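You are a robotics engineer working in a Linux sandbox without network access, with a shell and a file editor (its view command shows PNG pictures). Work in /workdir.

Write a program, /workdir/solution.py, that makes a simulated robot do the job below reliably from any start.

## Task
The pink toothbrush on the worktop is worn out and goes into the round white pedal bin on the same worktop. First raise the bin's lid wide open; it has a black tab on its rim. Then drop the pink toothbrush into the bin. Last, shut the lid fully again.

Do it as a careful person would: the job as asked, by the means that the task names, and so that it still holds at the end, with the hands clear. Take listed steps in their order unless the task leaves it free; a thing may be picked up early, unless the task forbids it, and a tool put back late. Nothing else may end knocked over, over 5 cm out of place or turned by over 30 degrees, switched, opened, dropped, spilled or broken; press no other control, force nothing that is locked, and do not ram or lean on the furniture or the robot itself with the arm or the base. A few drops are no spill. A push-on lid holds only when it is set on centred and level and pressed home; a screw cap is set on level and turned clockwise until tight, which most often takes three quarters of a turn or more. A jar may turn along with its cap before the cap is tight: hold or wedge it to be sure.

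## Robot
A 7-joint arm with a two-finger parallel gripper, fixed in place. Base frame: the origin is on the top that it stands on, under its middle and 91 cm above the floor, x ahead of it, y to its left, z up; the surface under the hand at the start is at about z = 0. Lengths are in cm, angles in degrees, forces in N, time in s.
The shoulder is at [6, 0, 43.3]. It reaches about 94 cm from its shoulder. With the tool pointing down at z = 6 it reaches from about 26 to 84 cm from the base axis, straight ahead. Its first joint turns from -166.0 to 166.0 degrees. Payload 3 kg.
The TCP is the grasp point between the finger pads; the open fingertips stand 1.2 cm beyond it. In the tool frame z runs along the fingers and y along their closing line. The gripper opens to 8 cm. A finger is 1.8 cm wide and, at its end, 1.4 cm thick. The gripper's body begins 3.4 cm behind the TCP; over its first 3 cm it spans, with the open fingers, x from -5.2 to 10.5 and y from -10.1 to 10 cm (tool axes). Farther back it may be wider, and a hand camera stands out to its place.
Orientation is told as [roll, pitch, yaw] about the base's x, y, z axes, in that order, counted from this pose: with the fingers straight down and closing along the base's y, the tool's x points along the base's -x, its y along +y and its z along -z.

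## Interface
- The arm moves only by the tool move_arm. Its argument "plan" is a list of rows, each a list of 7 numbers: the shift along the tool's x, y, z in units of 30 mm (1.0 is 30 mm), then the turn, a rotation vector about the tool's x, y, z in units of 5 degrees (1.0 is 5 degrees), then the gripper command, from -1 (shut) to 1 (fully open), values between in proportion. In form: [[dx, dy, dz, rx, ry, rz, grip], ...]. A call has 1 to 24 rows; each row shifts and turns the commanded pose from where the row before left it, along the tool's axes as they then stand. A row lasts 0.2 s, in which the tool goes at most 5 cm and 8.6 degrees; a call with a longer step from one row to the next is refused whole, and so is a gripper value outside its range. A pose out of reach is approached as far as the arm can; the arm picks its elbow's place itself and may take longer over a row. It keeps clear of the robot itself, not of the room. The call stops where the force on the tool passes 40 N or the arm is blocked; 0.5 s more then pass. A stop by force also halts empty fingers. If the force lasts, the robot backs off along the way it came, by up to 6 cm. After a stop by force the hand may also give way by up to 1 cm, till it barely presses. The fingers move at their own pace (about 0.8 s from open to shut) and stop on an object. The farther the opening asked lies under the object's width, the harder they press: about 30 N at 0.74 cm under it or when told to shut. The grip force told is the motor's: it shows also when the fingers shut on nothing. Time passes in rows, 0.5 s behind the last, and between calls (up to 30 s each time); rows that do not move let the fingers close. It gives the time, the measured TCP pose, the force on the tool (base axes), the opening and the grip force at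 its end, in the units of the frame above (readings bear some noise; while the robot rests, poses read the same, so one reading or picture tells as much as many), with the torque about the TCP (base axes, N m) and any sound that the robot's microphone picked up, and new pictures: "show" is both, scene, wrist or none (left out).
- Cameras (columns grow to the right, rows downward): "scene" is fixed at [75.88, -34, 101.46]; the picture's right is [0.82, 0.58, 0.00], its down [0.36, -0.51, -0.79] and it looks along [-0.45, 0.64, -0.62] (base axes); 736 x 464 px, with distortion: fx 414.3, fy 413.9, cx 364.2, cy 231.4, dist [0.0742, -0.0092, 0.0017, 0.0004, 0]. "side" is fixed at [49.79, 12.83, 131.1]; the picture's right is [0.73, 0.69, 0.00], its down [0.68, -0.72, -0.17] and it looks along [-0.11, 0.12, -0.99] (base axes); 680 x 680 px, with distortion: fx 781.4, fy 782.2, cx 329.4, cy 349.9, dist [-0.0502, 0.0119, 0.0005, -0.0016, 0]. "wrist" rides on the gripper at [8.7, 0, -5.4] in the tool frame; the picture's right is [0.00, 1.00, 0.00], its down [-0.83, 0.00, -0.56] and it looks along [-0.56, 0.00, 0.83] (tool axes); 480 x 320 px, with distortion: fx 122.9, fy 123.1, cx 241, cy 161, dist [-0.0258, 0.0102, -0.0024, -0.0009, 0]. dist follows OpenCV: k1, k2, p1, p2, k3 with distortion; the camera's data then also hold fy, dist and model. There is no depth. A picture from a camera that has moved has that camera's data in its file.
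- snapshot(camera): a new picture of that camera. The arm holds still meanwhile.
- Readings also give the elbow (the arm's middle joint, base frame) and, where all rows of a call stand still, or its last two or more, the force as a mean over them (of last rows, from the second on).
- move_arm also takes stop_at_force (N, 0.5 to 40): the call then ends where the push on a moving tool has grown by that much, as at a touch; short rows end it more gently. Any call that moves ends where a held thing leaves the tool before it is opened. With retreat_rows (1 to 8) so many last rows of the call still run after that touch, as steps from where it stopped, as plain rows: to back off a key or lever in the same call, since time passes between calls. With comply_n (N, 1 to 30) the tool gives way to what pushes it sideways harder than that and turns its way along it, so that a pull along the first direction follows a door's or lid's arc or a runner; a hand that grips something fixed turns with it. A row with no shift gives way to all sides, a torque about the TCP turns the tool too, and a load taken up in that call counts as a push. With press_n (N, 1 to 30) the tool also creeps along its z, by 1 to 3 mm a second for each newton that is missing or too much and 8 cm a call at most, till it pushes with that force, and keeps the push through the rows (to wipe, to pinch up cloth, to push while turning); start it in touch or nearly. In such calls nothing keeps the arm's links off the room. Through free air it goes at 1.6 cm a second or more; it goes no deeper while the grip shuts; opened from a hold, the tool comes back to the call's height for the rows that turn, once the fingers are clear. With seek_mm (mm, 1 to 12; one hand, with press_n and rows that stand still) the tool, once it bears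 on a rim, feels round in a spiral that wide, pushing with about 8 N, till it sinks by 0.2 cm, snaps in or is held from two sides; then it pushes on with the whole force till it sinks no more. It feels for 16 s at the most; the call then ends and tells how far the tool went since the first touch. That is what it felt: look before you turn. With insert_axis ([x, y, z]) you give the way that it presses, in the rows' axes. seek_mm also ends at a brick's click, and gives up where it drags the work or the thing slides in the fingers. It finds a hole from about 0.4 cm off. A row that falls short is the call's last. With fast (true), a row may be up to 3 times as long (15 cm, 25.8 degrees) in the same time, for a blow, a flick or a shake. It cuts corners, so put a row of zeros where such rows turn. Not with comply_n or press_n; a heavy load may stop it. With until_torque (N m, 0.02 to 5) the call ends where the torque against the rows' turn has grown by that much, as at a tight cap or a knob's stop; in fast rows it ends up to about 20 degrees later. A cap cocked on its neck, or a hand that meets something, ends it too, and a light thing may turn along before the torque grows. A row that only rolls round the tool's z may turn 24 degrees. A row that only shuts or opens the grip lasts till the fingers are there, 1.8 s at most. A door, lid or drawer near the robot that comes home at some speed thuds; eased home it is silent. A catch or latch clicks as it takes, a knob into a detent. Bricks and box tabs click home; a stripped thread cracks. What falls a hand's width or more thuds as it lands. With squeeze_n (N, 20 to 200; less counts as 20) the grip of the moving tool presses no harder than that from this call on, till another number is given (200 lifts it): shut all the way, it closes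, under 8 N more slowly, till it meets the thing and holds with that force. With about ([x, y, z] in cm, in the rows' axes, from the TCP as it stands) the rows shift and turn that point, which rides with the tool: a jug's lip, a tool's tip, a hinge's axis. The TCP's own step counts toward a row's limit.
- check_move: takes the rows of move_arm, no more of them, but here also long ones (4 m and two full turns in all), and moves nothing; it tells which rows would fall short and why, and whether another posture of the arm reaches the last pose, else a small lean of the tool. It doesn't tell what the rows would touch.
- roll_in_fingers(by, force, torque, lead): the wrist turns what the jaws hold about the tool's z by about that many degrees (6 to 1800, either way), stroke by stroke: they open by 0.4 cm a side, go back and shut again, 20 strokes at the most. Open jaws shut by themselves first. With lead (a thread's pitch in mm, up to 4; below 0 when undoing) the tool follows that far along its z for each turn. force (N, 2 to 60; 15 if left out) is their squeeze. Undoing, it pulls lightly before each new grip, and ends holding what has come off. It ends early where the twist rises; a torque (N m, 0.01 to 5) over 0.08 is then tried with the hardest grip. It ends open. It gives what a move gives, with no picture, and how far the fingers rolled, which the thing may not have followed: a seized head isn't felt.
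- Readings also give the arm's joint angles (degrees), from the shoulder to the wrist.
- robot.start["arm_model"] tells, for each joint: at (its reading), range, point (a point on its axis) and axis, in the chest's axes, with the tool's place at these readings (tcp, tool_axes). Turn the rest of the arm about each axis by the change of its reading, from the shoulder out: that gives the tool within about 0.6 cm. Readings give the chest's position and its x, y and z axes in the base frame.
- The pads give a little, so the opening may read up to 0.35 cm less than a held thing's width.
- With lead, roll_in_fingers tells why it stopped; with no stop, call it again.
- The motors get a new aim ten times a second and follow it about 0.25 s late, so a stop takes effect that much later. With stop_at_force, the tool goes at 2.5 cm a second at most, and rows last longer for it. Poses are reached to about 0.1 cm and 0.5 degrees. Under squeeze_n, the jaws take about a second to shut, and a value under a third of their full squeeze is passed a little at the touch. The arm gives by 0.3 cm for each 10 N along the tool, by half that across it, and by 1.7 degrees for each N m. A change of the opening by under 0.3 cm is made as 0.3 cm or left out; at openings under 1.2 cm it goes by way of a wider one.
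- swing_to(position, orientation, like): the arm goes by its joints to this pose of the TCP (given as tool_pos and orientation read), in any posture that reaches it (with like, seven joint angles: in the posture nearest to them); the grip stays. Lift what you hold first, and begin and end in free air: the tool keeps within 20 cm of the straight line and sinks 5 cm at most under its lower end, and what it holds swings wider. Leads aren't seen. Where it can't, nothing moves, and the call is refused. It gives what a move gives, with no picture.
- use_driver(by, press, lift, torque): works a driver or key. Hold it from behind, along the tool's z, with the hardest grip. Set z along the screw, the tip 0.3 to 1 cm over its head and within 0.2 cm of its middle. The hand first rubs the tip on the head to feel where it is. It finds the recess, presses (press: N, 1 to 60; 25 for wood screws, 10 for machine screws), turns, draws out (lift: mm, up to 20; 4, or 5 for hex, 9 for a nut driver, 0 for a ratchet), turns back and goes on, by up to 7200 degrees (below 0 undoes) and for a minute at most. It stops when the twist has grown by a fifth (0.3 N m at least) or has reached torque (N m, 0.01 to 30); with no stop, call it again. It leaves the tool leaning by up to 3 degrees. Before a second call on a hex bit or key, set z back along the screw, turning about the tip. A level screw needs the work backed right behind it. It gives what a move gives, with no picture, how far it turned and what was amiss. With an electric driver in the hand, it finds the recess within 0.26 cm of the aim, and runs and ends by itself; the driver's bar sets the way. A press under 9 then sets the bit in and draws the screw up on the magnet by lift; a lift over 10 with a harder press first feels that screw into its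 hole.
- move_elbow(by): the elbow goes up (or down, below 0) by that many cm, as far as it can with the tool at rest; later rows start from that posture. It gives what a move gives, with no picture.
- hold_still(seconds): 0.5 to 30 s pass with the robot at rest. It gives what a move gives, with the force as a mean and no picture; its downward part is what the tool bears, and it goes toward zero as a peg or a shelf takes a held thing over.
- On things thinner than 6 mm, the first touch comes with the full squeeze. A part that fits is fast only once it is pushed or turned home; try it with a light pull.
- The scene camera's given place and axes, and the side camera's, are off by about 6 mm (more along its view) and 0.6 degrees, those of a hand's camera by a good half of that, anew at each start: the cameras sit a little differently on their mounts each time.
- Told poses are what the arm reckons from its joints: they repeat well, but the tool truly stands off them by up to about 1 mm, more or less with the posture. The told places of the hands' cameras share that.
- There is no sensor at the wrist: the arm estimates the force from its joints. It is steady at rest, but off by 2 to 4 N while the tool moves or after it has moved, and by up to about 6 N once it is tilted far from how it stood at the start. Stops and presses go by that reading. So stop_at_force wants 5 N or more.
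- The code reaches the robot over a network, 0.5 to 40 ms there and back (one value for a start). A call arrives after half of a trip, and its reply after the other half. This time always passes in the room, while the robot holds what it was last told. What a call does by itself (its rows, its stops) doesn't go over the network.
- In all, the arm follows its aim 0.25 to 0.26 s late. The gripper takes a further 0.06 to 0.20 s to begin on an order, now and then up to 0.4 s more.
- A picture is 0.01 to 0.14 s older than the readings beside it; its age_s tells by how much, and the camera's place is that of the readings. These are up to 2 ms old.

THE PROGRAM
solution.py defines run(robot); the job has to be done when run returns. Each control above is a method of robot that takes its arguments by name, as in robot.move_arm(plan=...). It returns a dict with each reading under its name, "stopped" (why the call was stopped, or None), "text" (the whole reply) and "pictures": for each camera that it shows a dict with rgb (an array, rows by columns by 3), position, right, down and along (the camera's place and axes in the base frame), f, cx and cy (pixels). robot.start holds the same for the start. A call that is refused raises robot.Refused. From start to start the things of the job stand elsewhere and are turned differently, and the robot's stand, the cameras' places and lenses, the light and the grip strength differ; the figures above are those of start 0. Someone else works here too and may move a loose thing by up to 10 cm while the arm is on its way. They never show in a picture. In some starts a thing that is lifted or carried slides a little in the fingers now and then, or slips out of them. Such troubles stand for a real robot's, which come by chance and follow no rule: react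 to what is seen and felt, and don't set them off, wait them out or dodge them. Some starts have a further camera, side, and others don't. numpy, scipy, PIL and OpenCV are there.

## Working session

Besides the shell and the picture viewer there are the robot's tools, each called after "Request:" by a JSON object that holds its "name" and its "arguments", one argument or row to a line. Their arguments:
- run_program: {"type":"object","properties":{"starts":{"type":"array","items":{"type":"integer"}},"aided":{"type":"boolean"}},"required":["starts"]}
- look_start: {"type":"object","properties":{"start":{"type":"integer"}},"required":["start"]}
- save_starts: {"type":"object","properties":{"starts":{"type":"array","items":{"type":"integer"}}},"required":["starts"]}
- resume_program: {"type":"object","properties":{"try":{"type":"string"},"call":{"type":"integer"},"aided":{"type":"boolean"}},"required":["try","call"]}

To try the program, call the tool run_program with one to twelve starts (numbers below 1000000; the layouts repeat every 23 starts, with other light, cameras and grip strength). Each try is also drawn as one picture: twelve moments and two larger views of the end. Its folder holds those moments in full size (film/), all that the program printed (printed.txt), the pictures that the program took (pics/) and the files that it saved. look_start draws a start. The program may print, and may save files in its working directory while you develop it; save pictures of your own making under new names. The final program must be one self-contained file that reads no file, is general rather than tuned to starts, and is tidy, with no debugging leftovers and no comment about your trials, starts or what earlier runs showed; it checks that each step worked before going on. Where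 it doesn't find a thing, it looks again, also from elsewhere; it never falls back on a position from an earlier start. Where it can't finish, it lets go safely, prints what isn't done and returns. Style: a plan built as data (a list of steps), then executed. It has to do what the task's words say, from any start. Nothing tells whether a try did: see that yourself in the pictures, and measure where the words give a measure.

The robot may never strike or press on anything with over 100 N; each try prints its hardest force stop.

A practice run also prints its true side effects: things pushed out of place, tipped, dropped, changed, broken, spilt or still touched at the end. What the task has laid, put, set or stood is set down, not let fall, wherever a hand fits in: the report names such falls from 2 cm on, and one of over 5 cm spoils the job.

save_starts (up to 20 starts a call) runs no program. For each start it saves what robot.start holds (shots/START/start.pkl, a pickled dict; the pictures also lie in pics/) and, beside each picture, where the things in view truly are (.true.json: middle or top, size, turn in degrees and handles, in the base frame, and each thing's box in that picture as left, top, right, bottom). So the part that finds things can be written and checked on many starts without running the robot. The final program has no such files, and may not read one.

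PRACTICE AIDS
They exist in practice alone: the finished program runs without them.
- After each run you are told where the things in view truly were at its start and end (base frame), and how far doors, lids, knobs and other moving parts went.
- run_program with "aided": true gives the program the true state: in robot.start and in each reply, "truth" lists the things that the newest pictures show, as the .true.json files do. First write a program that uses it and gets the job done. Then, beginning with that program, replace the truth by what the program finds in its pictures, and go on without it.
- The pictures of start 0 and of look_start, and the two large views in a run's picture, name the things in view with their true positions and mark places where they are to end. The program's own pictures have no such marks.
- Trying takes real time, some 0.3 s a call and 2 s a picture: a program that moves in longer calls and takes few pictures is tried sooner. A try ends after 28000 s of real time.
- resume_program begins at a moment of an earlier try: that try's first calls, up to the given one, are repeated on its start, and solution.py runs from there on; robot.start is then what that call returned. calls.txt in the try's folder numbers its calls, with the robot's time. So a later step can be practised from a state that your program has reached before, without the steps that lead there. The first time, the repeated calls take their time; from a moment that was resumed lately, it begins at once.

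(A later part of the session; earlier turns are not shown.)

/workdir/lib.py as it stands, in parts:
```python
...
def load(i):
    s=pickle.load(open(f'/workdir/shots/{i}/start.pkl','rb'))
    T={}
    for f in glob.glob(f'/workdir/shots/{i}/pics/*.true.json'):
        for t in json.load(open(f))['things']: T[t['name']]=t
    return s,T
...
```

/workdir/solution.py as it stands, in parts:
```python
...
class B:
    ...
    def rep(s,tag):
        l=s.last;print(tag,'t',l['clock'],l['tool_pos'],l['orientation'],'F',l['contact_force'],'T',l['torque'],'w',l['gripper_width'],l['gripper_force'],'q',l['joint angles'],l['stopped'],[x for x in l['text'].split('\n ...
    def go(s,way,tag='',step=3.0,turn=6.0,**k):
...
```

View /tmp/a.png

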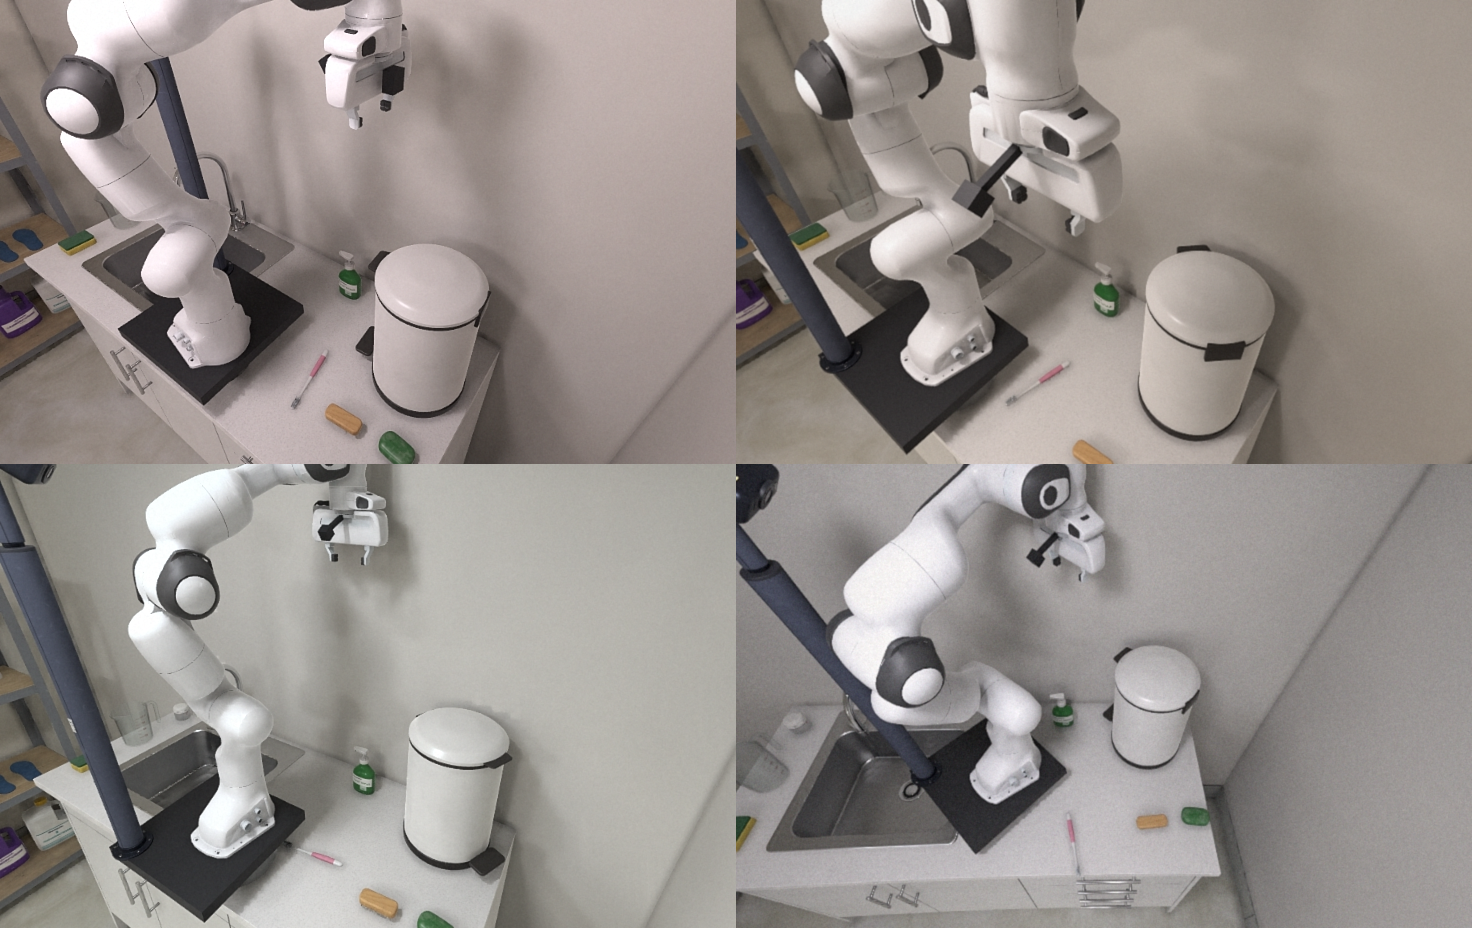

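View /tmp/b.png

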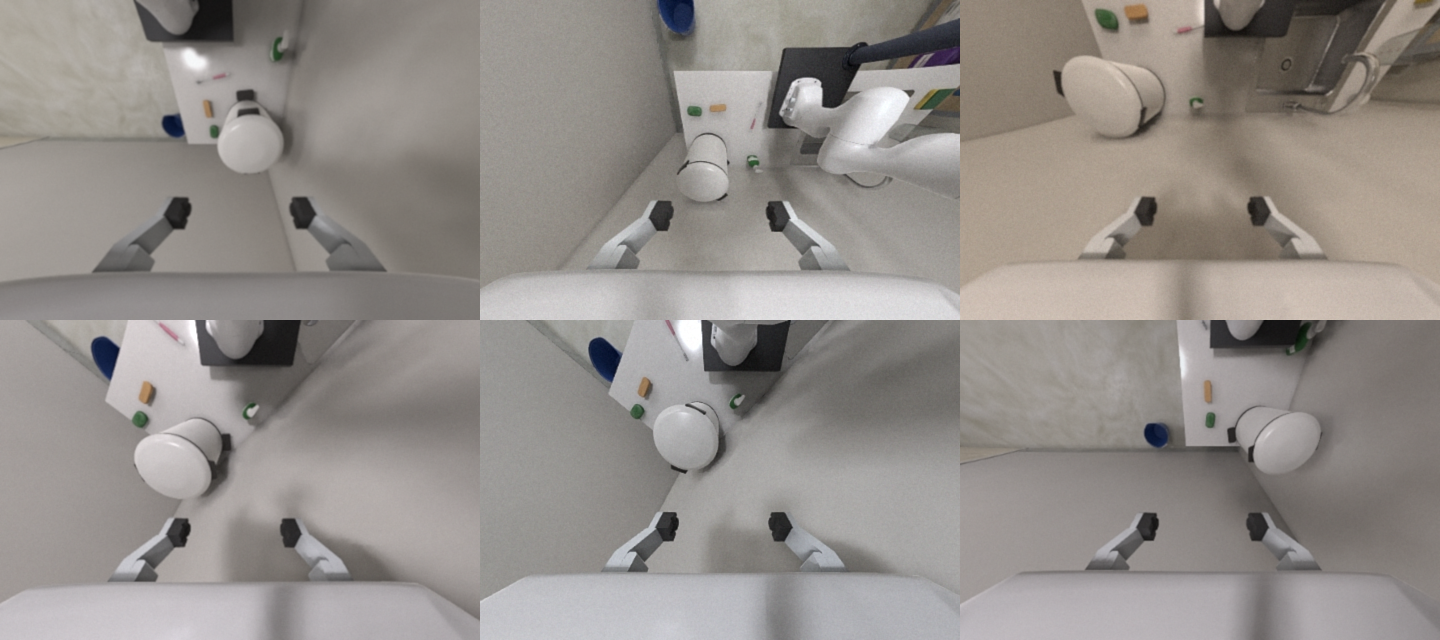

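```bash
mkdir -p /workdir/src; cd /workdir/src; cat > p0_head.py <<'EOF'
"""Open a pedal bin by its tab, drop the pink toothbrush into it and shut it again.

Lengths are in cm and angles in degrees; places are in the robot's base frame.
"""
from collections import namedtuple
from dataclasses import dataclass, replace
from functools import reduce

import cv2
import numpy as np
from scipy import ndimage, optimize
from scipy.spatial.transform import Rotation

UP = np.array([0.0, 0.0, 1.0])


class Trouble(Exception):
    """A step did not go as planned."""


def heading(angle):
    """The level unit vector at this angle from the x axis."""
    angle = np.radians(angle)
    return np.stack([np.cos(angle), np.sin(angle), np.zeros_like(angle)], -1)


def turned(rotation_vector):
    return Rotation.from_rotvec(rotation_vector, degrees=True).as_matrix()


def length(vectors):
    return np.linalg.norm(vectors, axis=-1)


def excess(value, limit=0.0):
    return np.maximum(value - limit, 0.0)


def solid(*gaps):
    """Signed distance from a solid, given how far a point lies outside each of its bounds."""
    return np.sqrt(sum(excess(gap) ** 2 for gap in gaps)) + np.minimum(reduce(np.maximum, gaps), 0.0)
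EOF
cat > p1_arm.py <<'EOF'


# ---------------------------------------------------------------- the arm

LINKS = ((0, 33.3, 0), (0, 0, -1), (0, 31.6, 1), (8.25, 0, 1), (-8.25, 38.4, -1), (0, 0, 1), (8.8, 0, 1))
ARM_FOOT = np.array([6.0, 0.0, 10.0])
TOOL_LENGTH = 20.7
JOINT_SIGN = np.array([1, 1, 1, -1, 1, -1, 1])
JOINT_ZERO = np.array([0, 0, 0, 0, 0, 180, 45])
JOINT_LOW = np.array([-164, -99, -164, 6, -164, -33, -209])
JOINT_HIGH = np.array([164, 99, 164, 174, 164, 179, 119])
TOOL_DOWN = np.diag([-1.0, 1.0, -1.0])
FULL_OPENING = 8.0
CAMERA_AT = np.array([8.7, 0.0, -5.4])
CAMERA_AXES = np.array([[0.0, 1.0, 0.0], [-0.83, 0.0, -0.56], [-0.56, 0.0, 0.83]])

# Balls that cover the robot: link number (7 is the tool), centre in its frame, radius.
TRUNK = [(0, 0, -7, 0, 6.3), (0, 0, -2, 0, 6), (0, 0, 0, -12, 6), (0, 0, 0, -18, 6.3),
         (1, 0, 0, 7, 6.3), (1, 0, -7, 2, 5.5), (1, 0, -12, 0, 6), (1, 0, -17, 0, 6)]
ELBOW = [(2, 0, 0, -8, 6), (2, 4, 2, -3, 5.5), (2, 8.25, 5.8, 0, 6.3), (3, 0, 0, 0, 5.6), (3, 0, 0, 5.8, 6.3),
         (3, -4, 3, 2, 5.5), (3, -8.25, 8.5, 0, 6)]
FOREARM = [(4, 0, 0, -22, 6), (4, 0, 4, -18, 4.5), (4, 0, 7.5, -14, 3.5), (4, 0, 8.5, -10, 3.5), (4, 0, 9, -5.5, 3.7)]
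WRIST = [(4, 0, 3, 0, 5), (4, 0, 8, 0, 5.5), (5, 0, 0, 0.9, 5), (5, 4.4, 0, 0, 5), (5, 8.8, 3.8, 0, 5.2),
         (5, 8.8, -1.5, 0, 4.6), (6, 0, 0, 7.5, 4.5), (6, 3.3, 3.3, 8.2, 3), (6, 5, 5, 8.5, 2.6)]
HAND = ([(7, 0, y, -5.5, 2.2) for y in np.linspace(-8, 8, 7)]
        + [(7, 0, y, -8.3, 2.8) for y in np.linspace(-7.6, 7.6, 5)]
        + [(7, 0, -9, -4.6, 1.4), (7, 0, 9, -4.6, 1.4), (7, 0, 6, -11.5, 2), (7, -3.8, 0, -6, 1.8),
           (7, -3.8, 0, -8, 1.8), (7, 6, 0, -8.7, 1.3), (7, 9.6, 0, -6.7, 1.9)])
FINGERS = [(7, 0, side * y, z, radius) for side in (-1, 1)
           for y, z, radius in ((0.7, 0.3, 0.9), (0.9, -1.1, 1.0), (1.3, -2.6, 1.3))]
BALLS = np.array(TRUNK + ELBOW + FOREARM + WRIST + HAND + FINGERS, float)
_, FIRST_ELBOW, FIRST_FOREARM, FIRST_WRIST, FIRST_HAND, FIRST_FINGER = np.cumsum(
    [0] + [len(group) for group in (TRUNK, ELBOW, FOREARM, WRIST, HAND)])
BALL_WEIGHTS = (np.eye(8)[BALLS[:, 0].astype(int), :, None]
                * np.c_[BALLS[:, 1:4], np.ones(len(BALLS))][:, None]).reshape(len(BALLS), 32)
FINGER_SIDE = np.sign(BALLS[FIRST_FINGER:, 2])


def link_frames(joints):
    """The x, y and z axes and the origin of the seven links and the tool: shape (..., 8, 4, 3)."""
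    angles = np.radians(joints * JOINT_SIGN + JOINT_ZERO)[..., None]
    cos, sin = np.cos(angles), np.sin(angles)
    frames = np.empty(joints.shape[:-1] + (8, 4, 3))
    (x, y, z), origin = np.eye(3), ARM_FOOT
    for k, (offset, rise, twist) in enumerate(LINKS):
        if twist:
            y, z = twist * z, -twist * y
        origin = origin + offset * x + rise * z
        x, y = cos[..., k, :] * x + sin[..., k, :] * y, cos[..., k, :] * y - sin[..., k, :] * x
        for row, vector in enumerate((x, y, z, origin)):
            frames[..., k, row, :] = vector
    for row, vector in enumerate(((y - x) / 2 ** 0.5, -(x + y) / 2 ** 0.5, z, origin + TOOL_LENGTH * z)):
        frames[..., 7, row, :] = vector
    return frames


def tool_pose(frames):
    return frames[..., 7, 3, :], frames[..., 7, :3, :].swapaxes(-1, -2)


def pose_error(frames, position, rotation):
    """What the tool lacks to a pose: the shift in cm, then the turn scaled to a 30 cm lever."""
    shift = position - frames[..., 7, 3, :]
    if rotation is None:
        return shift
    turn = np.cross(frames[..., 7, :3, :], rotation.swapaxes(-1, -2)).sum(-2)
    return np.concatenate([shift, 15 * turn], -1)


def reach(joints, position, rotation=None, gains=(0.6, 1.0, 1.0)):
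    """The joints moved to a pose by the least motion, as the robot itself moves them."""
    for gain in gains:
        frames = link_frames(joints)
        error = pose_error(frames, position, rotation)
        axes = frames[..., :7, 2, :] * JOINT_SIGN[:, None]
        levers = frames[..., 7:, 3, :] - frames[..., :7, 3, :]
        slopes = np.concatenate([np.cross(axes, levers), 30 * axes], -1)[..., :error.shape[-1]]
        gram = slopes.swapaxes(-1, -2) @ slopes + 0.5 * np.eye(error.shape[-1])
        step = (slopes @ np.linalg.solve(gram, error[..., None]))[..., 0]
        joints = joints + gain * np.degrees(step / np.maximum(length(step), 1.0)[..., None])
    return joints
EOF
cat > p2_world.py <<'EOF'


# ---------------------------------------------------------------- the surroundings

BIN_RADIUS, BIN_HEIGHT, HINGE_HEIGHT = 12.55, 34.6, 34.9
LID_UNDERSIDE, TAB_TOP, TAB_END, TAB_HALF_WIDTH = -0.15, 0.6, 27.15, 3.6
WORKTOP_DEPTH, CORNER_GAP = 62.0, 23.0
PLATE_MIDDLE, PLATE_HALF = np.array([-2.25, 4.0, 8.75]), np.array([17.25, 17.0, 1.25])
MAST_AT, MAST_RADIUS = (-17.0, 17.5), 4.0
BRUSH_HEAD, BRUSH_BUTT = 13.3, 5.7


def dome(radius):
    """The height of the lid's top over its hinge."""
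    return 3.9 - 0.0145 * np.minimum(radius, BIN_RADIUS) ** 2


@dataclass(frozen=True)
class Bin:
    x: float
    y: float
    yaw: float
    lid: float = 0.0

    @property
    def centre(self):
        return np.array([self.x, self.y, 0.0])

    @property
    def axes(self):
        """Rows: toward the tab, along the hinge, up."""
        return np.array([heading(self.yaw), heading(self.yaw + 90), UP])

    @property
    def hinge(self):
        return self.centre + np.array([-BIN_RADIUS, 0.0, HINGE_HEIGHT]) @ self.axes

    def lid_axes(self, angle):
        """Rows: from the hinge to the tab, along the hinge, out of the lid's top."""
        return turned([0.0, angle, 0.0]) @ self.axes

    def on_lid(self, points, angle):
        return self.hinge + np.asarray(points) @ self.lid_axes(angle)


@dataclass(frozen=True)
class Worktop:
    """The wall stands in the direction `angle`; the worktop ends toward `angle` - 90 * `hand`."""
    angle: float
    hand: int
    front: float
    end: float

    @property
    def axes(self):
        """Rows: toward the free end, toward the wall, up."""
        return np.array([heading(self.angle - 90 * self.hand), heading(self.angle), UP])

    @property
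    def wall(self):
        return self.front + WORKTOP_DEPTH


Brush = namedtuple("Brush", "grip yaw")
Clutter = namedtuple("Clutter", "corner cell distance")


@dataclass
class World:
    """What is known of the surroundings; `held` gives the carried toothbrush's ends in the tool frame."""
    top: Worktop
    bin: Bin
    clutter: Clutter = None
    held: np.ndarray = None

    def room_gap(self, x, y, z):
        along, back = (x * axis[0] + y * axis[1] for axis in self.top.axes[:2])
        tap = solid(along - 5, self.top.wall - 24 - back, z - 38)
        sink_side = solid(along + 30, z - 30)
        mast = np.hypot(x - MAST_AT[0], y - MAST_AT[1]) - MAST_RADIUS
        return reduce(np.minimum, (self.top.wall - back, self.top.end + CORNER_GAP - along, tap, sink_side, mast))

    def low_gap(self, x, y, z):
        plate = solid(*(abs(v - middle) - half for v, middle, half in zip((x, y, z), PLATE_MIDDLE, PLATE_HALF)))
        foot = solid(np.hypot(excess(abs(x - 2), 3), y) - 9.5, abs(z - 12) - 12)
        gap = np.minimum(plate, foot)
        low = z < 32
        if self.clutter and low.any():
            cells = (np.array([x[low], y[low], z[low]]) - self.clutter.corner[:, None]) / self.clutter.cell
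            gap[low] = np.minimum(gap[low], ndimage.map_coordinates(self.clutter.distance, cells, order=1, cval=99))
        return gap

    def bin_gap(self, x, y, z, lid, hollow=False):
        ahead, aside = ((x - self.bin.x) * axis[0] + (y - self.bin.y) * axis[1] for axis in self.bin.axes[:2])
        outside = np.hypot(ahead, aside) - BIN_RADIUS
        body = solid(abs(outside + 0.3) - 0.3 if hollow else outside, z - BIN_HEIGHT)
        pedal = solid(abs(ahead - 15) - 2.8, abs(aside) - 4, z - 4)
        cos, sin = np.cos(np.radians(lid)), np.sin(np.radians(lid))
        out = (ahead + BIN_RADIUS) * cos + (z - HINGE_HEIGHT) * sin
        over = (z - HINGE_HEIGHT) * cos - (ahead + BIN_RADIUS) * sin
        radius = np.hypot(out - BIN_RADIUS, aside)
        disc = solid(radius - BIN_RADIUS, np.maximum(LID_UNDERSIDE - over, over - dome(radius)))
        tab = solid(abs(out - TAB_END + 2) - 2, abs(aside) - TAB_HALF_WIDTH,
                    np.maximum(LID_UNDERSIDE - over, over - TAB_TOP))
        return reduce(np.minimum, (body, pedal, disc, tab))

    def slack(self, frames, width, lid, touching):
        """By how much each ball keeps the distance that it has to keep: shape (..., balls).

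        Where `touching`, the fingers and what they hold may come up to the bin and the worktop.
        """
        width, lid, touching = (np.asarray(v)[..., None] for v in (width, lid, touching))
        centres = BALL_WEIGHTS @ frames.reshape(frames.shape[:-3] + (32, 3))
        centres[..., FIRST_FINGER:, :] += (width * FINGER_SIDE / 2)[..., None] * frames[..., 7, 1:2, :]
        radii, number = BALLS[FIRST_ELBOW:, 4], np.arange(FIRST_ELBOW, len(BALLS))
        need = np.select([number < FIRST_HAND, number < FIRST_FINGER], [2.0, 0.8], 0.3)
        x, y, z = np.moveaxis(centres[..., FIRST_ELBOW:, :], -1, 0).copy()
        near = np.minimum(self.bin_gap(x, y, z, lid), z) - radii - need
        near = np.where(touching & (number >= FIRST_FINGER), 4 * (near + 0.8), near)
        gaps = reduce(np.minimum, (near, self.room_gap(x, y, z) - radii - 1.5 * need,
                                   self.low_gap(x, y, z) - radii - 0.6 * need))
        for first, others in ((FIRST_WRIST, slice(FIRST_ELBOW + 1)), (FIRST_HAND, slice(FIRST_FOREARM, FIRST_WRIST))):
            outer, inner = centres[..., first:, :], centres[..., others, :]
            squares = ((outer ** 2).sum(-1)[..., None, :] + (inner ** 2).sum(-1)[..., None]
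                       - 2 * inner @ outer.swapaxes(-1, -2))
            apart = (np.sqrt(abs(squares)) - BALLS[others, 4, None]).min(-2) - BALLS[first:, 4] - 1.0
            gaps[..., first - FIRST_ELBOW:] = np.minimum(gaps[..., first - FIRST_ELBOW:], apart)
        if self.held is None:
            return gaps
        points = np.c_[np.linspace(*self.held, 7), np.ones(7)] @ frames[..., 7, :, :]
        x, y, z = np.moveaxis(points, -1, 0).copy()
        carried = reduce(np.minimum, (self.room_gap(x, y, z), self.low_gap(x, y, z), z,
                                      self.bin_gap(x, y, z, lid, hollow=True))) - 1.5
        return np.concatenate([gaps, np.where(touching, 9.0, carried)], -1)
EOF
cat > p3_plan.py <<'EOF'


# ---------------------------------------------------------------- planning

# A pose of the tool on a route, with the fingers' opening and the lid's angle there.
Stop = namedtuple("Stop", "position rotation width lid touching", defaults=(False,))
# route(position, rotation, settings) gives stops and faults for a first pose and some free settings;
# the search begins with the tool at `anchor` and with settings between `low` and `high`.
Task = namedtuple("Task", "route anchor low high", defaults=((), ()))
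Motion = namedtuple("Motion", "stops joints genes slack cost")

RANDOM = np.random.default_rng(0)
EASY_POSTURE = np.array([0, 10, 0, 110, 0, 60, -45])


def crowding(slack, comfort):
    return 0.25 * excess(-slack, -comfort) / comfort ** 0.5 + 2.0 * excess(-slack)


def joint_strain(joints):
    return excess(abs(joints - (JOINT_LOW + JOINT_HIGH) / 2), (JOINT_HIGH - JOINT_LOW) / 2 - 12)


def flat(parts):
    return np.concatenate([np.reshape(part, (len(part), -1)) for part in parts], 1)


def improve(faults_of, genes, rounds):
    """Damped least squares on several guesses at once; returns them with the best first."""
    size = genes.shape[1]
    damping = np.full(len(genes), 1e-3)
    faults = faults_of(genes)
    for done in range(1, rounds + 1):
        count = len(genes)
        nudged = faults_of((genes[:, None] + 0.05 * np.eye(size)).reshape(-1, size)).reshape(count, size, -1)
        slopes = (nudged - faults[:, None]) / 0.05
        dampings = damping[:, None] * np.array([0.2, 1.0, 6.0, 40.0])
        gram = (slopes @ slopes.swapaxes(1, 2))[:, None] + dampings[..., None, None] * np.eye(size)
        tries = genes[:, None] - np.linalg.solve(gram, (slopes @ faults[..., None])[:, None])[..., 0]
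        outcomes = faults_of(tries.reshape(-1, size)).reshape(count, 4, -1)
        best = np.arange(count), (outcomes ** 2).sum(-1).argmin(1)
        better = (outcomes[best] ** 2).sum(-1) < (faults ** 2).sum(-1)
        genes = np.where(better[:, None], tries[best], genes)
        faults = np.where(better[:, None], outcomes[best], faults)
        damping = np.where(better, np.maximum(dampings[best], 1e-5), 100 * damping)
        keep = np.argsort((faults ** 2).sum(-1))[:count if done % 4 else (count + 1) // 2]
        genes, faults, damping = genes[keep], faults[keep], damping[keep]
    return genes


def try_out(world, task, genes, posture, pull):
    """Follows the task's route from each set of genes: seven joint angles, then the settings."""
    joints, settings = genes[:, :7], genes[:, 7:]
    stops, faults = task.route(*tool_pose(link_frames(joints)), settings)
    stops = [Stop(*stop[:2], *(np.broadcast_to(v, len(genes)) for v in stop[2:])) for stop in stops]
    path = [joints]
    for stop in stops:
        path.append(reach(path[-1], stop.position, stop.rotation))
    steps, path = np.diff(np.stack(path, 1), axis=1), np.stack(path[1:], 1)
    route = Stop(*(np.stack(values, 1) for values in zip(*stops)))
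    frames = link_frames(path)
    slack = world.slack(frames, *route[2:])
    misses = pose_error(frames, route.position, route.rotation)
    bounds = excess(abs(settings - np.add(task.low, task.high) / 2), np.subtract(task.high, task.low) / 2)
    hard = flat([2 * misses, 0.15 * joint_strain(path), 0.3 * bounds, *faults])
    soft = [0.01 * steps, 0.05 * excess(abs(steps), 22), pull * (path[:, 0] - posture),
            0.001 * (path[:, -1] - EASY_POSTURE), crowding(slack, 2.5)]
    return flat([hard, *soft]), stops, path, np.minimum(slack.min((1, 2)), 1.0 - hard.max(1))


def plan_task(world, task, posture, like=None):
    """The best way to do a task from this posture; with `like`, an earlier plan is only adjusted."""
    pull = 0.002 if like is None else 0.02

    def faults_of(genes):
        return try_out(world, task, genes, posture, pull)[0]

    found = []
    for effort in (1, 2, 3) if like is None else (0,):
        if effort:
            count = 800 * effort
            joints = RANDOM.uniform(JOINT_LOW, JOINT_HIGH, (count, 7)) * 0.8 + 0.2 * EASY_POSTURE
            joints[::2, :4] = posture[:4] + RANDOM.normal(0, 25, (count // 2, 4))
            genes = np.c_[reach(joints, task.anchor, gains=[1.0] * 6),
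                          RANDOM.uniform(task.low, task.high, (count, len(task.low)))]
            genes = genes[np.argsort((faults_of(genes) ** 2).sum(1))[:16 * effort]]
        else:
            genes = np.r_[posture, like.genes[7:]][None]
        genes = improve(faults_of, genes, 18)[:1]
        faults, stops, path, slack = try_out(world, task, genes, posture, pull)
        found.append(Motion([Stop(*(v[0] for v in stop)) for stop in stops], path[0], genes[0], slack[0],
                            (faults ** 2).sum()))
        if slack[0] > 0.3:
            break
    best = min(found, key=lambda motion: motion.cost)
    if best.slack < -0.3:
        raise Trouble("there is no room for the hand")
    return best


def plan_transit(world, start, goal, width):
    """Postures to swing through, one after the other, from one posture to another."""
    def samples(vias, count):
        ends = np.ones((len(vias), 1, 1))
        knots = np.concatenate([start * ends, vias.reshape(-1, 2, 7), goal * ends], 1)
        share = np.linspace(0, 1, count, endpoint=False)[:, None]
        path = knots[:, :-1, None] + share * np.diff(knots, axis=1)[:, :, None]
        return knots, path.reshape(len(vias), -1, 7)

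    def slack_of(frames):
        return world.slack(frames, width, world.bin.lid, False)

    def faults_of(vias):
        knots, path = samples(vias, count)
        frames = link_frames(path)
        tool = frames[:, :, 7, 3]
        faults = [crowding(slack_of(frames), 5.0), 0.004 * np.diff(knots, axis=1), 0.15 * joint_strain(knots[:, 1:3])]
        if world.held is not None:
            along, back, _ = np.moveaxis(tool @ world.top.axes.T, -1, 0)
            faults += [0.06 * excess(world.top.front + 18, back), 0.06 * excess(along, world.top.end - 18),
                       0.06 * excess(25, along), 0.06 * excess(tool[..., 2], 45)]
        return flat(faults)

    least = min(0.7, slack_of(link_frames(np.array([start, goal]))).min() - 0.3)
    count = int(np.clip(abs(goal - start).max() / 18, 3, 10))
    straight = np.linspace(start, goal, 4)[1:3].reshape(1, 14)
    if world.held is None and slack_of(link_frames(samples(straight, 30)[1])).min() > 4.0:
        return [goal]
    for effort in (0, 1, 2, 3):
        vias = np.r_[straight, straight + RANDOM.normal(0, 15 * effort, (150 * effort, 14))]
        vias = improve(faults_of, vias[np.argsort((faults_of(vias) ** 2).sum(1))[:1 + 3 * effort]], 12)[:1]
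        knots, path = samples(vias, 30)
        if slack_of(link_frames(path)).min() > least:
            return list(knots[0, 1:])
        count += 3
    raise Trouble("there is no free way for the arm")
EOF
cat > p4_tasks.py <<'EOF'


# ---------------------------------------------------------------- what the hand has to do

def tip_on_lid(bin_, angle, rotation, finger, width, out, aside, gap):
    """Where the TCP stands when a fingertip reaches in to `out` from the hinge, `gap` off the tab.

    `finger` is the side of the tool's y axis that it is on, or 0 for both tips together;
    the gap is under the tab when it is below 0, else over it.
    """
    axes = bin_.lid_axes(angle)
    extent = abs(axes @ rotation) @ [0.9, 0.7 if np.any(finger) else 1.4, 0.9]
    over = np.where(gap < 0, LID_UNDERSIDE - extent[:, 2], TAB_TOP + extent[:, 2]) + gap
    tip = bin_.hinge + np.stack([out + extent[:, 0], aside, over], -1) @ axes
    return tip - rotation[..., 1] * np.reshape(finger * (width / 2 + 0.7), (-1, 1)) - 0.3 * rotation[..., 2]


def turning(bin_, first, settings, share):
    """The tool's rotation part way along a route: a steady turn and one that comes and goes."""
    return turned((settings[:, :3] * share + settings[:, 3:6] * 4 * share * (1 - share)) @ bin_.axes) @ first


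def backed_off(stop, distance, touching=False):
    return stop._replace(position=stop.position - distance * stop.rotation[..., 2], touching=touching)


def under_tab(angle):
    """How close to the hinge a lifting fingertip reaches; near the rim it stays outside the bin."""
    return np.interp(angle, (8, 22), (25.4, 24.7))


def opening_task(bin_, final):
    """Shut fingertips go under the tab, lift it along its arc and draw back."""
    def route(_, first, settings):
        def lifting(angle, gap=-0.01, touching=True):
            share = angle / final
            rotation = turning(bin_, first, settings, share)
            aside = 0.1 * settings[:, 6] * (1 - 0.6 * share)
            position = tip_on_lid(bin_, angle, rotation, 0, 0.0, under_tab(angle), aside, gap)
            return Stop(position, rotation, 0.0, angle, touching)

        entry = lifting(0.0, -1.1)
        arc = [lifting(angle) for angle in (3.0, 9.0, *np.linspace(22, final, 7))]
        rising = [-stop.rotation[..., 2] @ bin_.lid_axes(stop.lid)[2] for stop in arc]
        stops = [backed_off(entry, 6.0), backed_off(entry, 2.5, True), entry, *arc, lifting(final, -7.0, False)]
        return stops, [4 * excess(rise, 0.5) for rise in rising]

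    return Task(route, bin_.on_lid([TAB_END + 3, 0, 0], 0.0),
                (-70, -90, -70, -25, -25, -25, -26), (70, 70, 70, 25, 25, 25, 26))


def closing_task(bin_):
    """The open fingers straddle the tab: the rear one tips the lid, the front one lets it down."""
    start = bin_.lid
    pulls = np.linspace(start, min(start, 58.0), 4)[1:]

    def route(_, first, settings):
        width = np.clip(0.1 * settings[:, 8], 4.0, FULL_OPENING)
        rear = np.sign(first[..., 1] @ bin_.lid_axes(start)[2])

        def pose(angle, finger, out, gap):
            share = 1 - angle / start
            rotation = turning(bin_, first, settings, share)
            aside = 0.1 * (settings[:, 6] * (1 - share) + settings[:, 7] * share)
            position = tip_on_lid(bin_, angle, rotation, finger, width, out, aside, gap)
            return Stop(position, rotation, width, angle, True)

        entry = pose(start, rear, TAB_END - 1.6, 0.1 * settings[:, 9])
        stops, faults = [backed_off(entry, 6.5), backed_off(entry, 2.0, True), entry], []
        for angle in pulls:
            stop = pose(angle, rear, TAB_END - 1.8, 0.1 * settings[:, 9])
            tip = stop.position - stop.rotation[..., 1] * (rear * (width / 2 + 0.7))[:, None]
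            ahead, aside, up = ((tip + 0.3 * stop.rotation[..., 2] - bin_.hinge) @ bin_.axes.T).T
            out = np.hypot(ahead, up)
            resting = np.degrees(np.arctan2(up, ahead) + 1.25 / out)
            stops += [stop, stop._replace(lid=np.maximum(resting, angle - 4 * excess(80, angle)))]
            depth = np.maximum(BIN_RADIUS - np.hypot(out - BIN_RADIUS, aside),
                               np.minimum(TAB_END - out, TAB_HALF_WIDTH - abs(aside)))
            faults += [excess(1.2, depth), 0.3 * excess(resting, angle - 3)]
        lowering = [pose(angle, -rear, under_tab(angle) + 0.1, -0.01) for angle in (36.0, 22.0, 9.0, 3.0)]
        faults += [4 * excess(-stop.rotation[..., 2] @ bin_.lid_axes(stop.lid)[2], 0.5) for stop in lowering]
        leaving = pose(0.0, -rear, under_tab(0.0) + 0.2, -0.9)
        return [*stops, *lowering, leaving, backed_off(leaving, 2.5, True), backed_off(leaving, 6.0)], faults

    return Task(route, bin_.on_lid([TAB_END + 3, 0, -4], start),
                (-70, -20, -70, -25, -25, -25, -24, -26, 45, 8), (70, 110, 70, 25, 25, 25, 24, 26, 80, 18))
EOF
cd ..; cat > build.py <<'EOF'
import sys,glob
def text(extra=()):
    return ''.join(open(f).read() for f in sorted(glob.glob('/workdir/src/p*.py')))+''.join(open(f).read() for f in extra)
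if __name__=='__main__':
    open('/workdir/solution.py','w').write(text(sys.argv[1:]))
EOF
cat > dev.py <<'EOF'
import os
os.environ['OMP_NUM_THREADS']=os.environ['OPENBLAS_NUM_THREADS']='1'
import sys,time,pickle,json,glob,build,lib
exec(compile(build.text(),'sol','exec'))
np.set_printoptions(precision=1,suppress=True,linewidth=200)
WN={0:90,6:90,21:90,2:0,7:0,8:0,20:0,22:0,10:135}
WD=[21.6,15,16.2,15.3,18.4,15,14.7,22.4,13.3,15,31,24,16.7,16.3,13.9,27,18.7,15.5,19.6,18.7,20.2,17.8,14.5]
def true_world(i):
    s,T=lib.load(i);b=T['pedal bin'];L=i%23
    bn=Bin(b['centre'][0],b['centre'][1],b['yaw']-90.)
    a=WN.get(L,45);w=bn.centre@heading(a)+WD[L];w=round((w-29.7)/5)*5+29.7
    top=Worktop(a,1,w-62,bn.centre@heading(a-90)+14)
    return s,T,World(top,bn)
EOF
cat > t_plan.py <<'EOF'
from dev import *
for i in map(int,sys.argv[1:]):
    s,T,w=true_world(i);q=np.array(s['joint angles'])
    for name,task in (('open',lambda:opening_task(w.bin,91.)),('close',lambda:closing_task(replace(w.bin,lid=88.)))):
        t=time.time()
        try:
            m=plan_task(w,task(),q);print(i,name,'%.1fs slack %.2f cost %.2f'%(time.time()-t,m.slack,m.cost),m.joints[0].round(),m.genes[7:].round())
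        except Trouble as e: print(i,name,'FAIL %.1f'%(time.time()-t))
EOF
python t_plan.py 0 2 13 17
```

```text
0 open 1.2s slack 0.99 cost 0.27 [ 56. -21.  16. 161. -73.  57. -42.] [ -5.  35. -16.   5.  15.   2. -26.]
0 close 1.3s slack 0.89 cost 0.77 [ 43.  -0. -14.  89.   4.  73. -57.] [ 70.  36.  65.  12.  15.   1. -24. -26.  45.   8.]
2 open 1.0s slack 0.43 cost 0.94 [ -55.  -12.   21.  154. -107.   38.   73.] [-10.  40. -29. -17.  18.   4.  26.]
2 close 1.3s slack 0.87 cost 1.06 [-45.  -6. -21.  93. -10.  77.   6.] [-15.  56.  42.   1.  19.   2.  24.  26.  69.   8.]
13 open 5.6s slack 0.10 cost 2.61 [ -22.  -36.    3.  165. -146.   -6.   18.] [-56. -24. -41. -10.   0.   3.  27.]
13 close 1.4s slack 0.32 cost 1.96 [ 19. -67. -47. 134. -38.  58. -57.] [ -6.  37.  37.  -8.  15. -17.  24.  26.  80.  14.]
17 open 1.0s slack 1.00 cost 0.09 [-73.  33. -10. 114.  62. 117. -48.] [36. -3. 37.  3. -3. -1. 26.]
17 close 7.5s slack 0.00 cost 1.54 [-68. -34.  18. 130.  64.  88. -60.] [-33.  36.   5.  -3. -25. -10. -24.  -8.  60.   7.]
```

```bash
cd /workdir; (python t_plan.py $(seq 0 11) > /tmp/o1.txt &  python t_plan.py $(seq 12 22) > /tmp/o2.txt; wait); cat /tmp/o1.txt /tmp/o2.txt | cut -c1-40 | paste - -
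```

```text
0 open 1.1s slack 0.99 cost 0.27 [ 56. -	0 close 1.3s slack 0.89 cost 0.77 [ 43. 
1 open 1.0s slack 0.93 cost 0.35 [ -39. 	1 close 1.3s slack 0.96 cost 0.77 [ -1. 
2 open 1.0s slack 0.43 cost 0.94 [ -55. 	2 close 1.3s slack 0.61 cost 1.83 [-86. 
3 open 1.0s slack 1.00 cost 0.12 [-48.  	3 close 1.3s slack 0.86 cost 0.98 [-60. 
4 open 1.1s slack 1.00 cost 0.09 [-69.  	4 close 1.4s slack 0.94 cost 0.75 [-79. 
5 open 5.5s slack 0.01 cost 1.72 [-17.  	5 close 1.3s slack 0.85 cost 1.09 [  44.
6 open 5.4s slack 0.12 cost 3.94 [ 45. -	6 close 7.3s slack 0.00 cost 4.00 [ 16. 
7 open 1.0s slack 1.00 cost 0.11 [-119. 	7 close 1.3s slack 0.95 cost 0.41 [-96. 
8 open 1.0s slack 1.00 cost 0.15 [  41. 	8 close 1.3s slack 0.95 cost 0.49 [-97. 
9 open 0.9s slack 1.00 cost 0.11 [-43.  	9 close 1.3s slack 0.48 cost 1.21 [ -43.
10 open 1.0s slack 0.36 cost 1.45 [ 44. 	10 close 1.3s slack 0.49 cost 1.65 [  4.
11 open 1.0s slack 0.69 cost 0.93 [-49. 	11 close 1.4s slack 0.74 cost 0.97 [ 50.
12 open 1.1s slack 0.90 cost 0.58 [-47. 	12 close 1.3s slack 0.92 cost 0.67 [-65.
13 open 5.4s slack 0.08 cost 2.64 [ -21.	13 close 7.6s slack 0.31 cost 1.95 [ 18.
14 open 5.3s slack 0.16 cost 1.71 [ -28.	14 close 7.1s slack 0.33 cost 2.11 [ 15.
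15 open 1.0s slack 0.90 cost 0.42 [-71. 	15 close 1.2s slack 0.93 cost 0.69 [-84.
16 open 1.0s slack 1.00 cost 0.10 [-66. 	16 close 1.2s slack 0.94 cost 0.52 [-55.
17 open 1.0s slack 1.00 cost 0.09 [-74. 	17 close 7.2s slack 0.00 cost 1.52 [-63.
18 open 1.0s slack 1.00 cost 0.12 [-55. 	18 close 1.3s slack 0.94 cost 0.47 [ 82.
19 open 1.0s slack 1.00 cost 0.18 [-32. 	19 close 1.4s slack 0.94 cost 0.54 [-29.
20 open 1.0s slack 1.00 cost 0.13 [-88. 	20 close 1.3s slack 0.88 cost 0.77 [ -62
21 open 1.0s slack 1.00 cost 0.08 [-23. 	21 close 1.4s slack 0.93 cost 0.79 [  0.
22 open 1.0s slack 1.00 cost 0.10 [-100.	22 close 3.7s slack 0.32 cost 1.06 [-107
```

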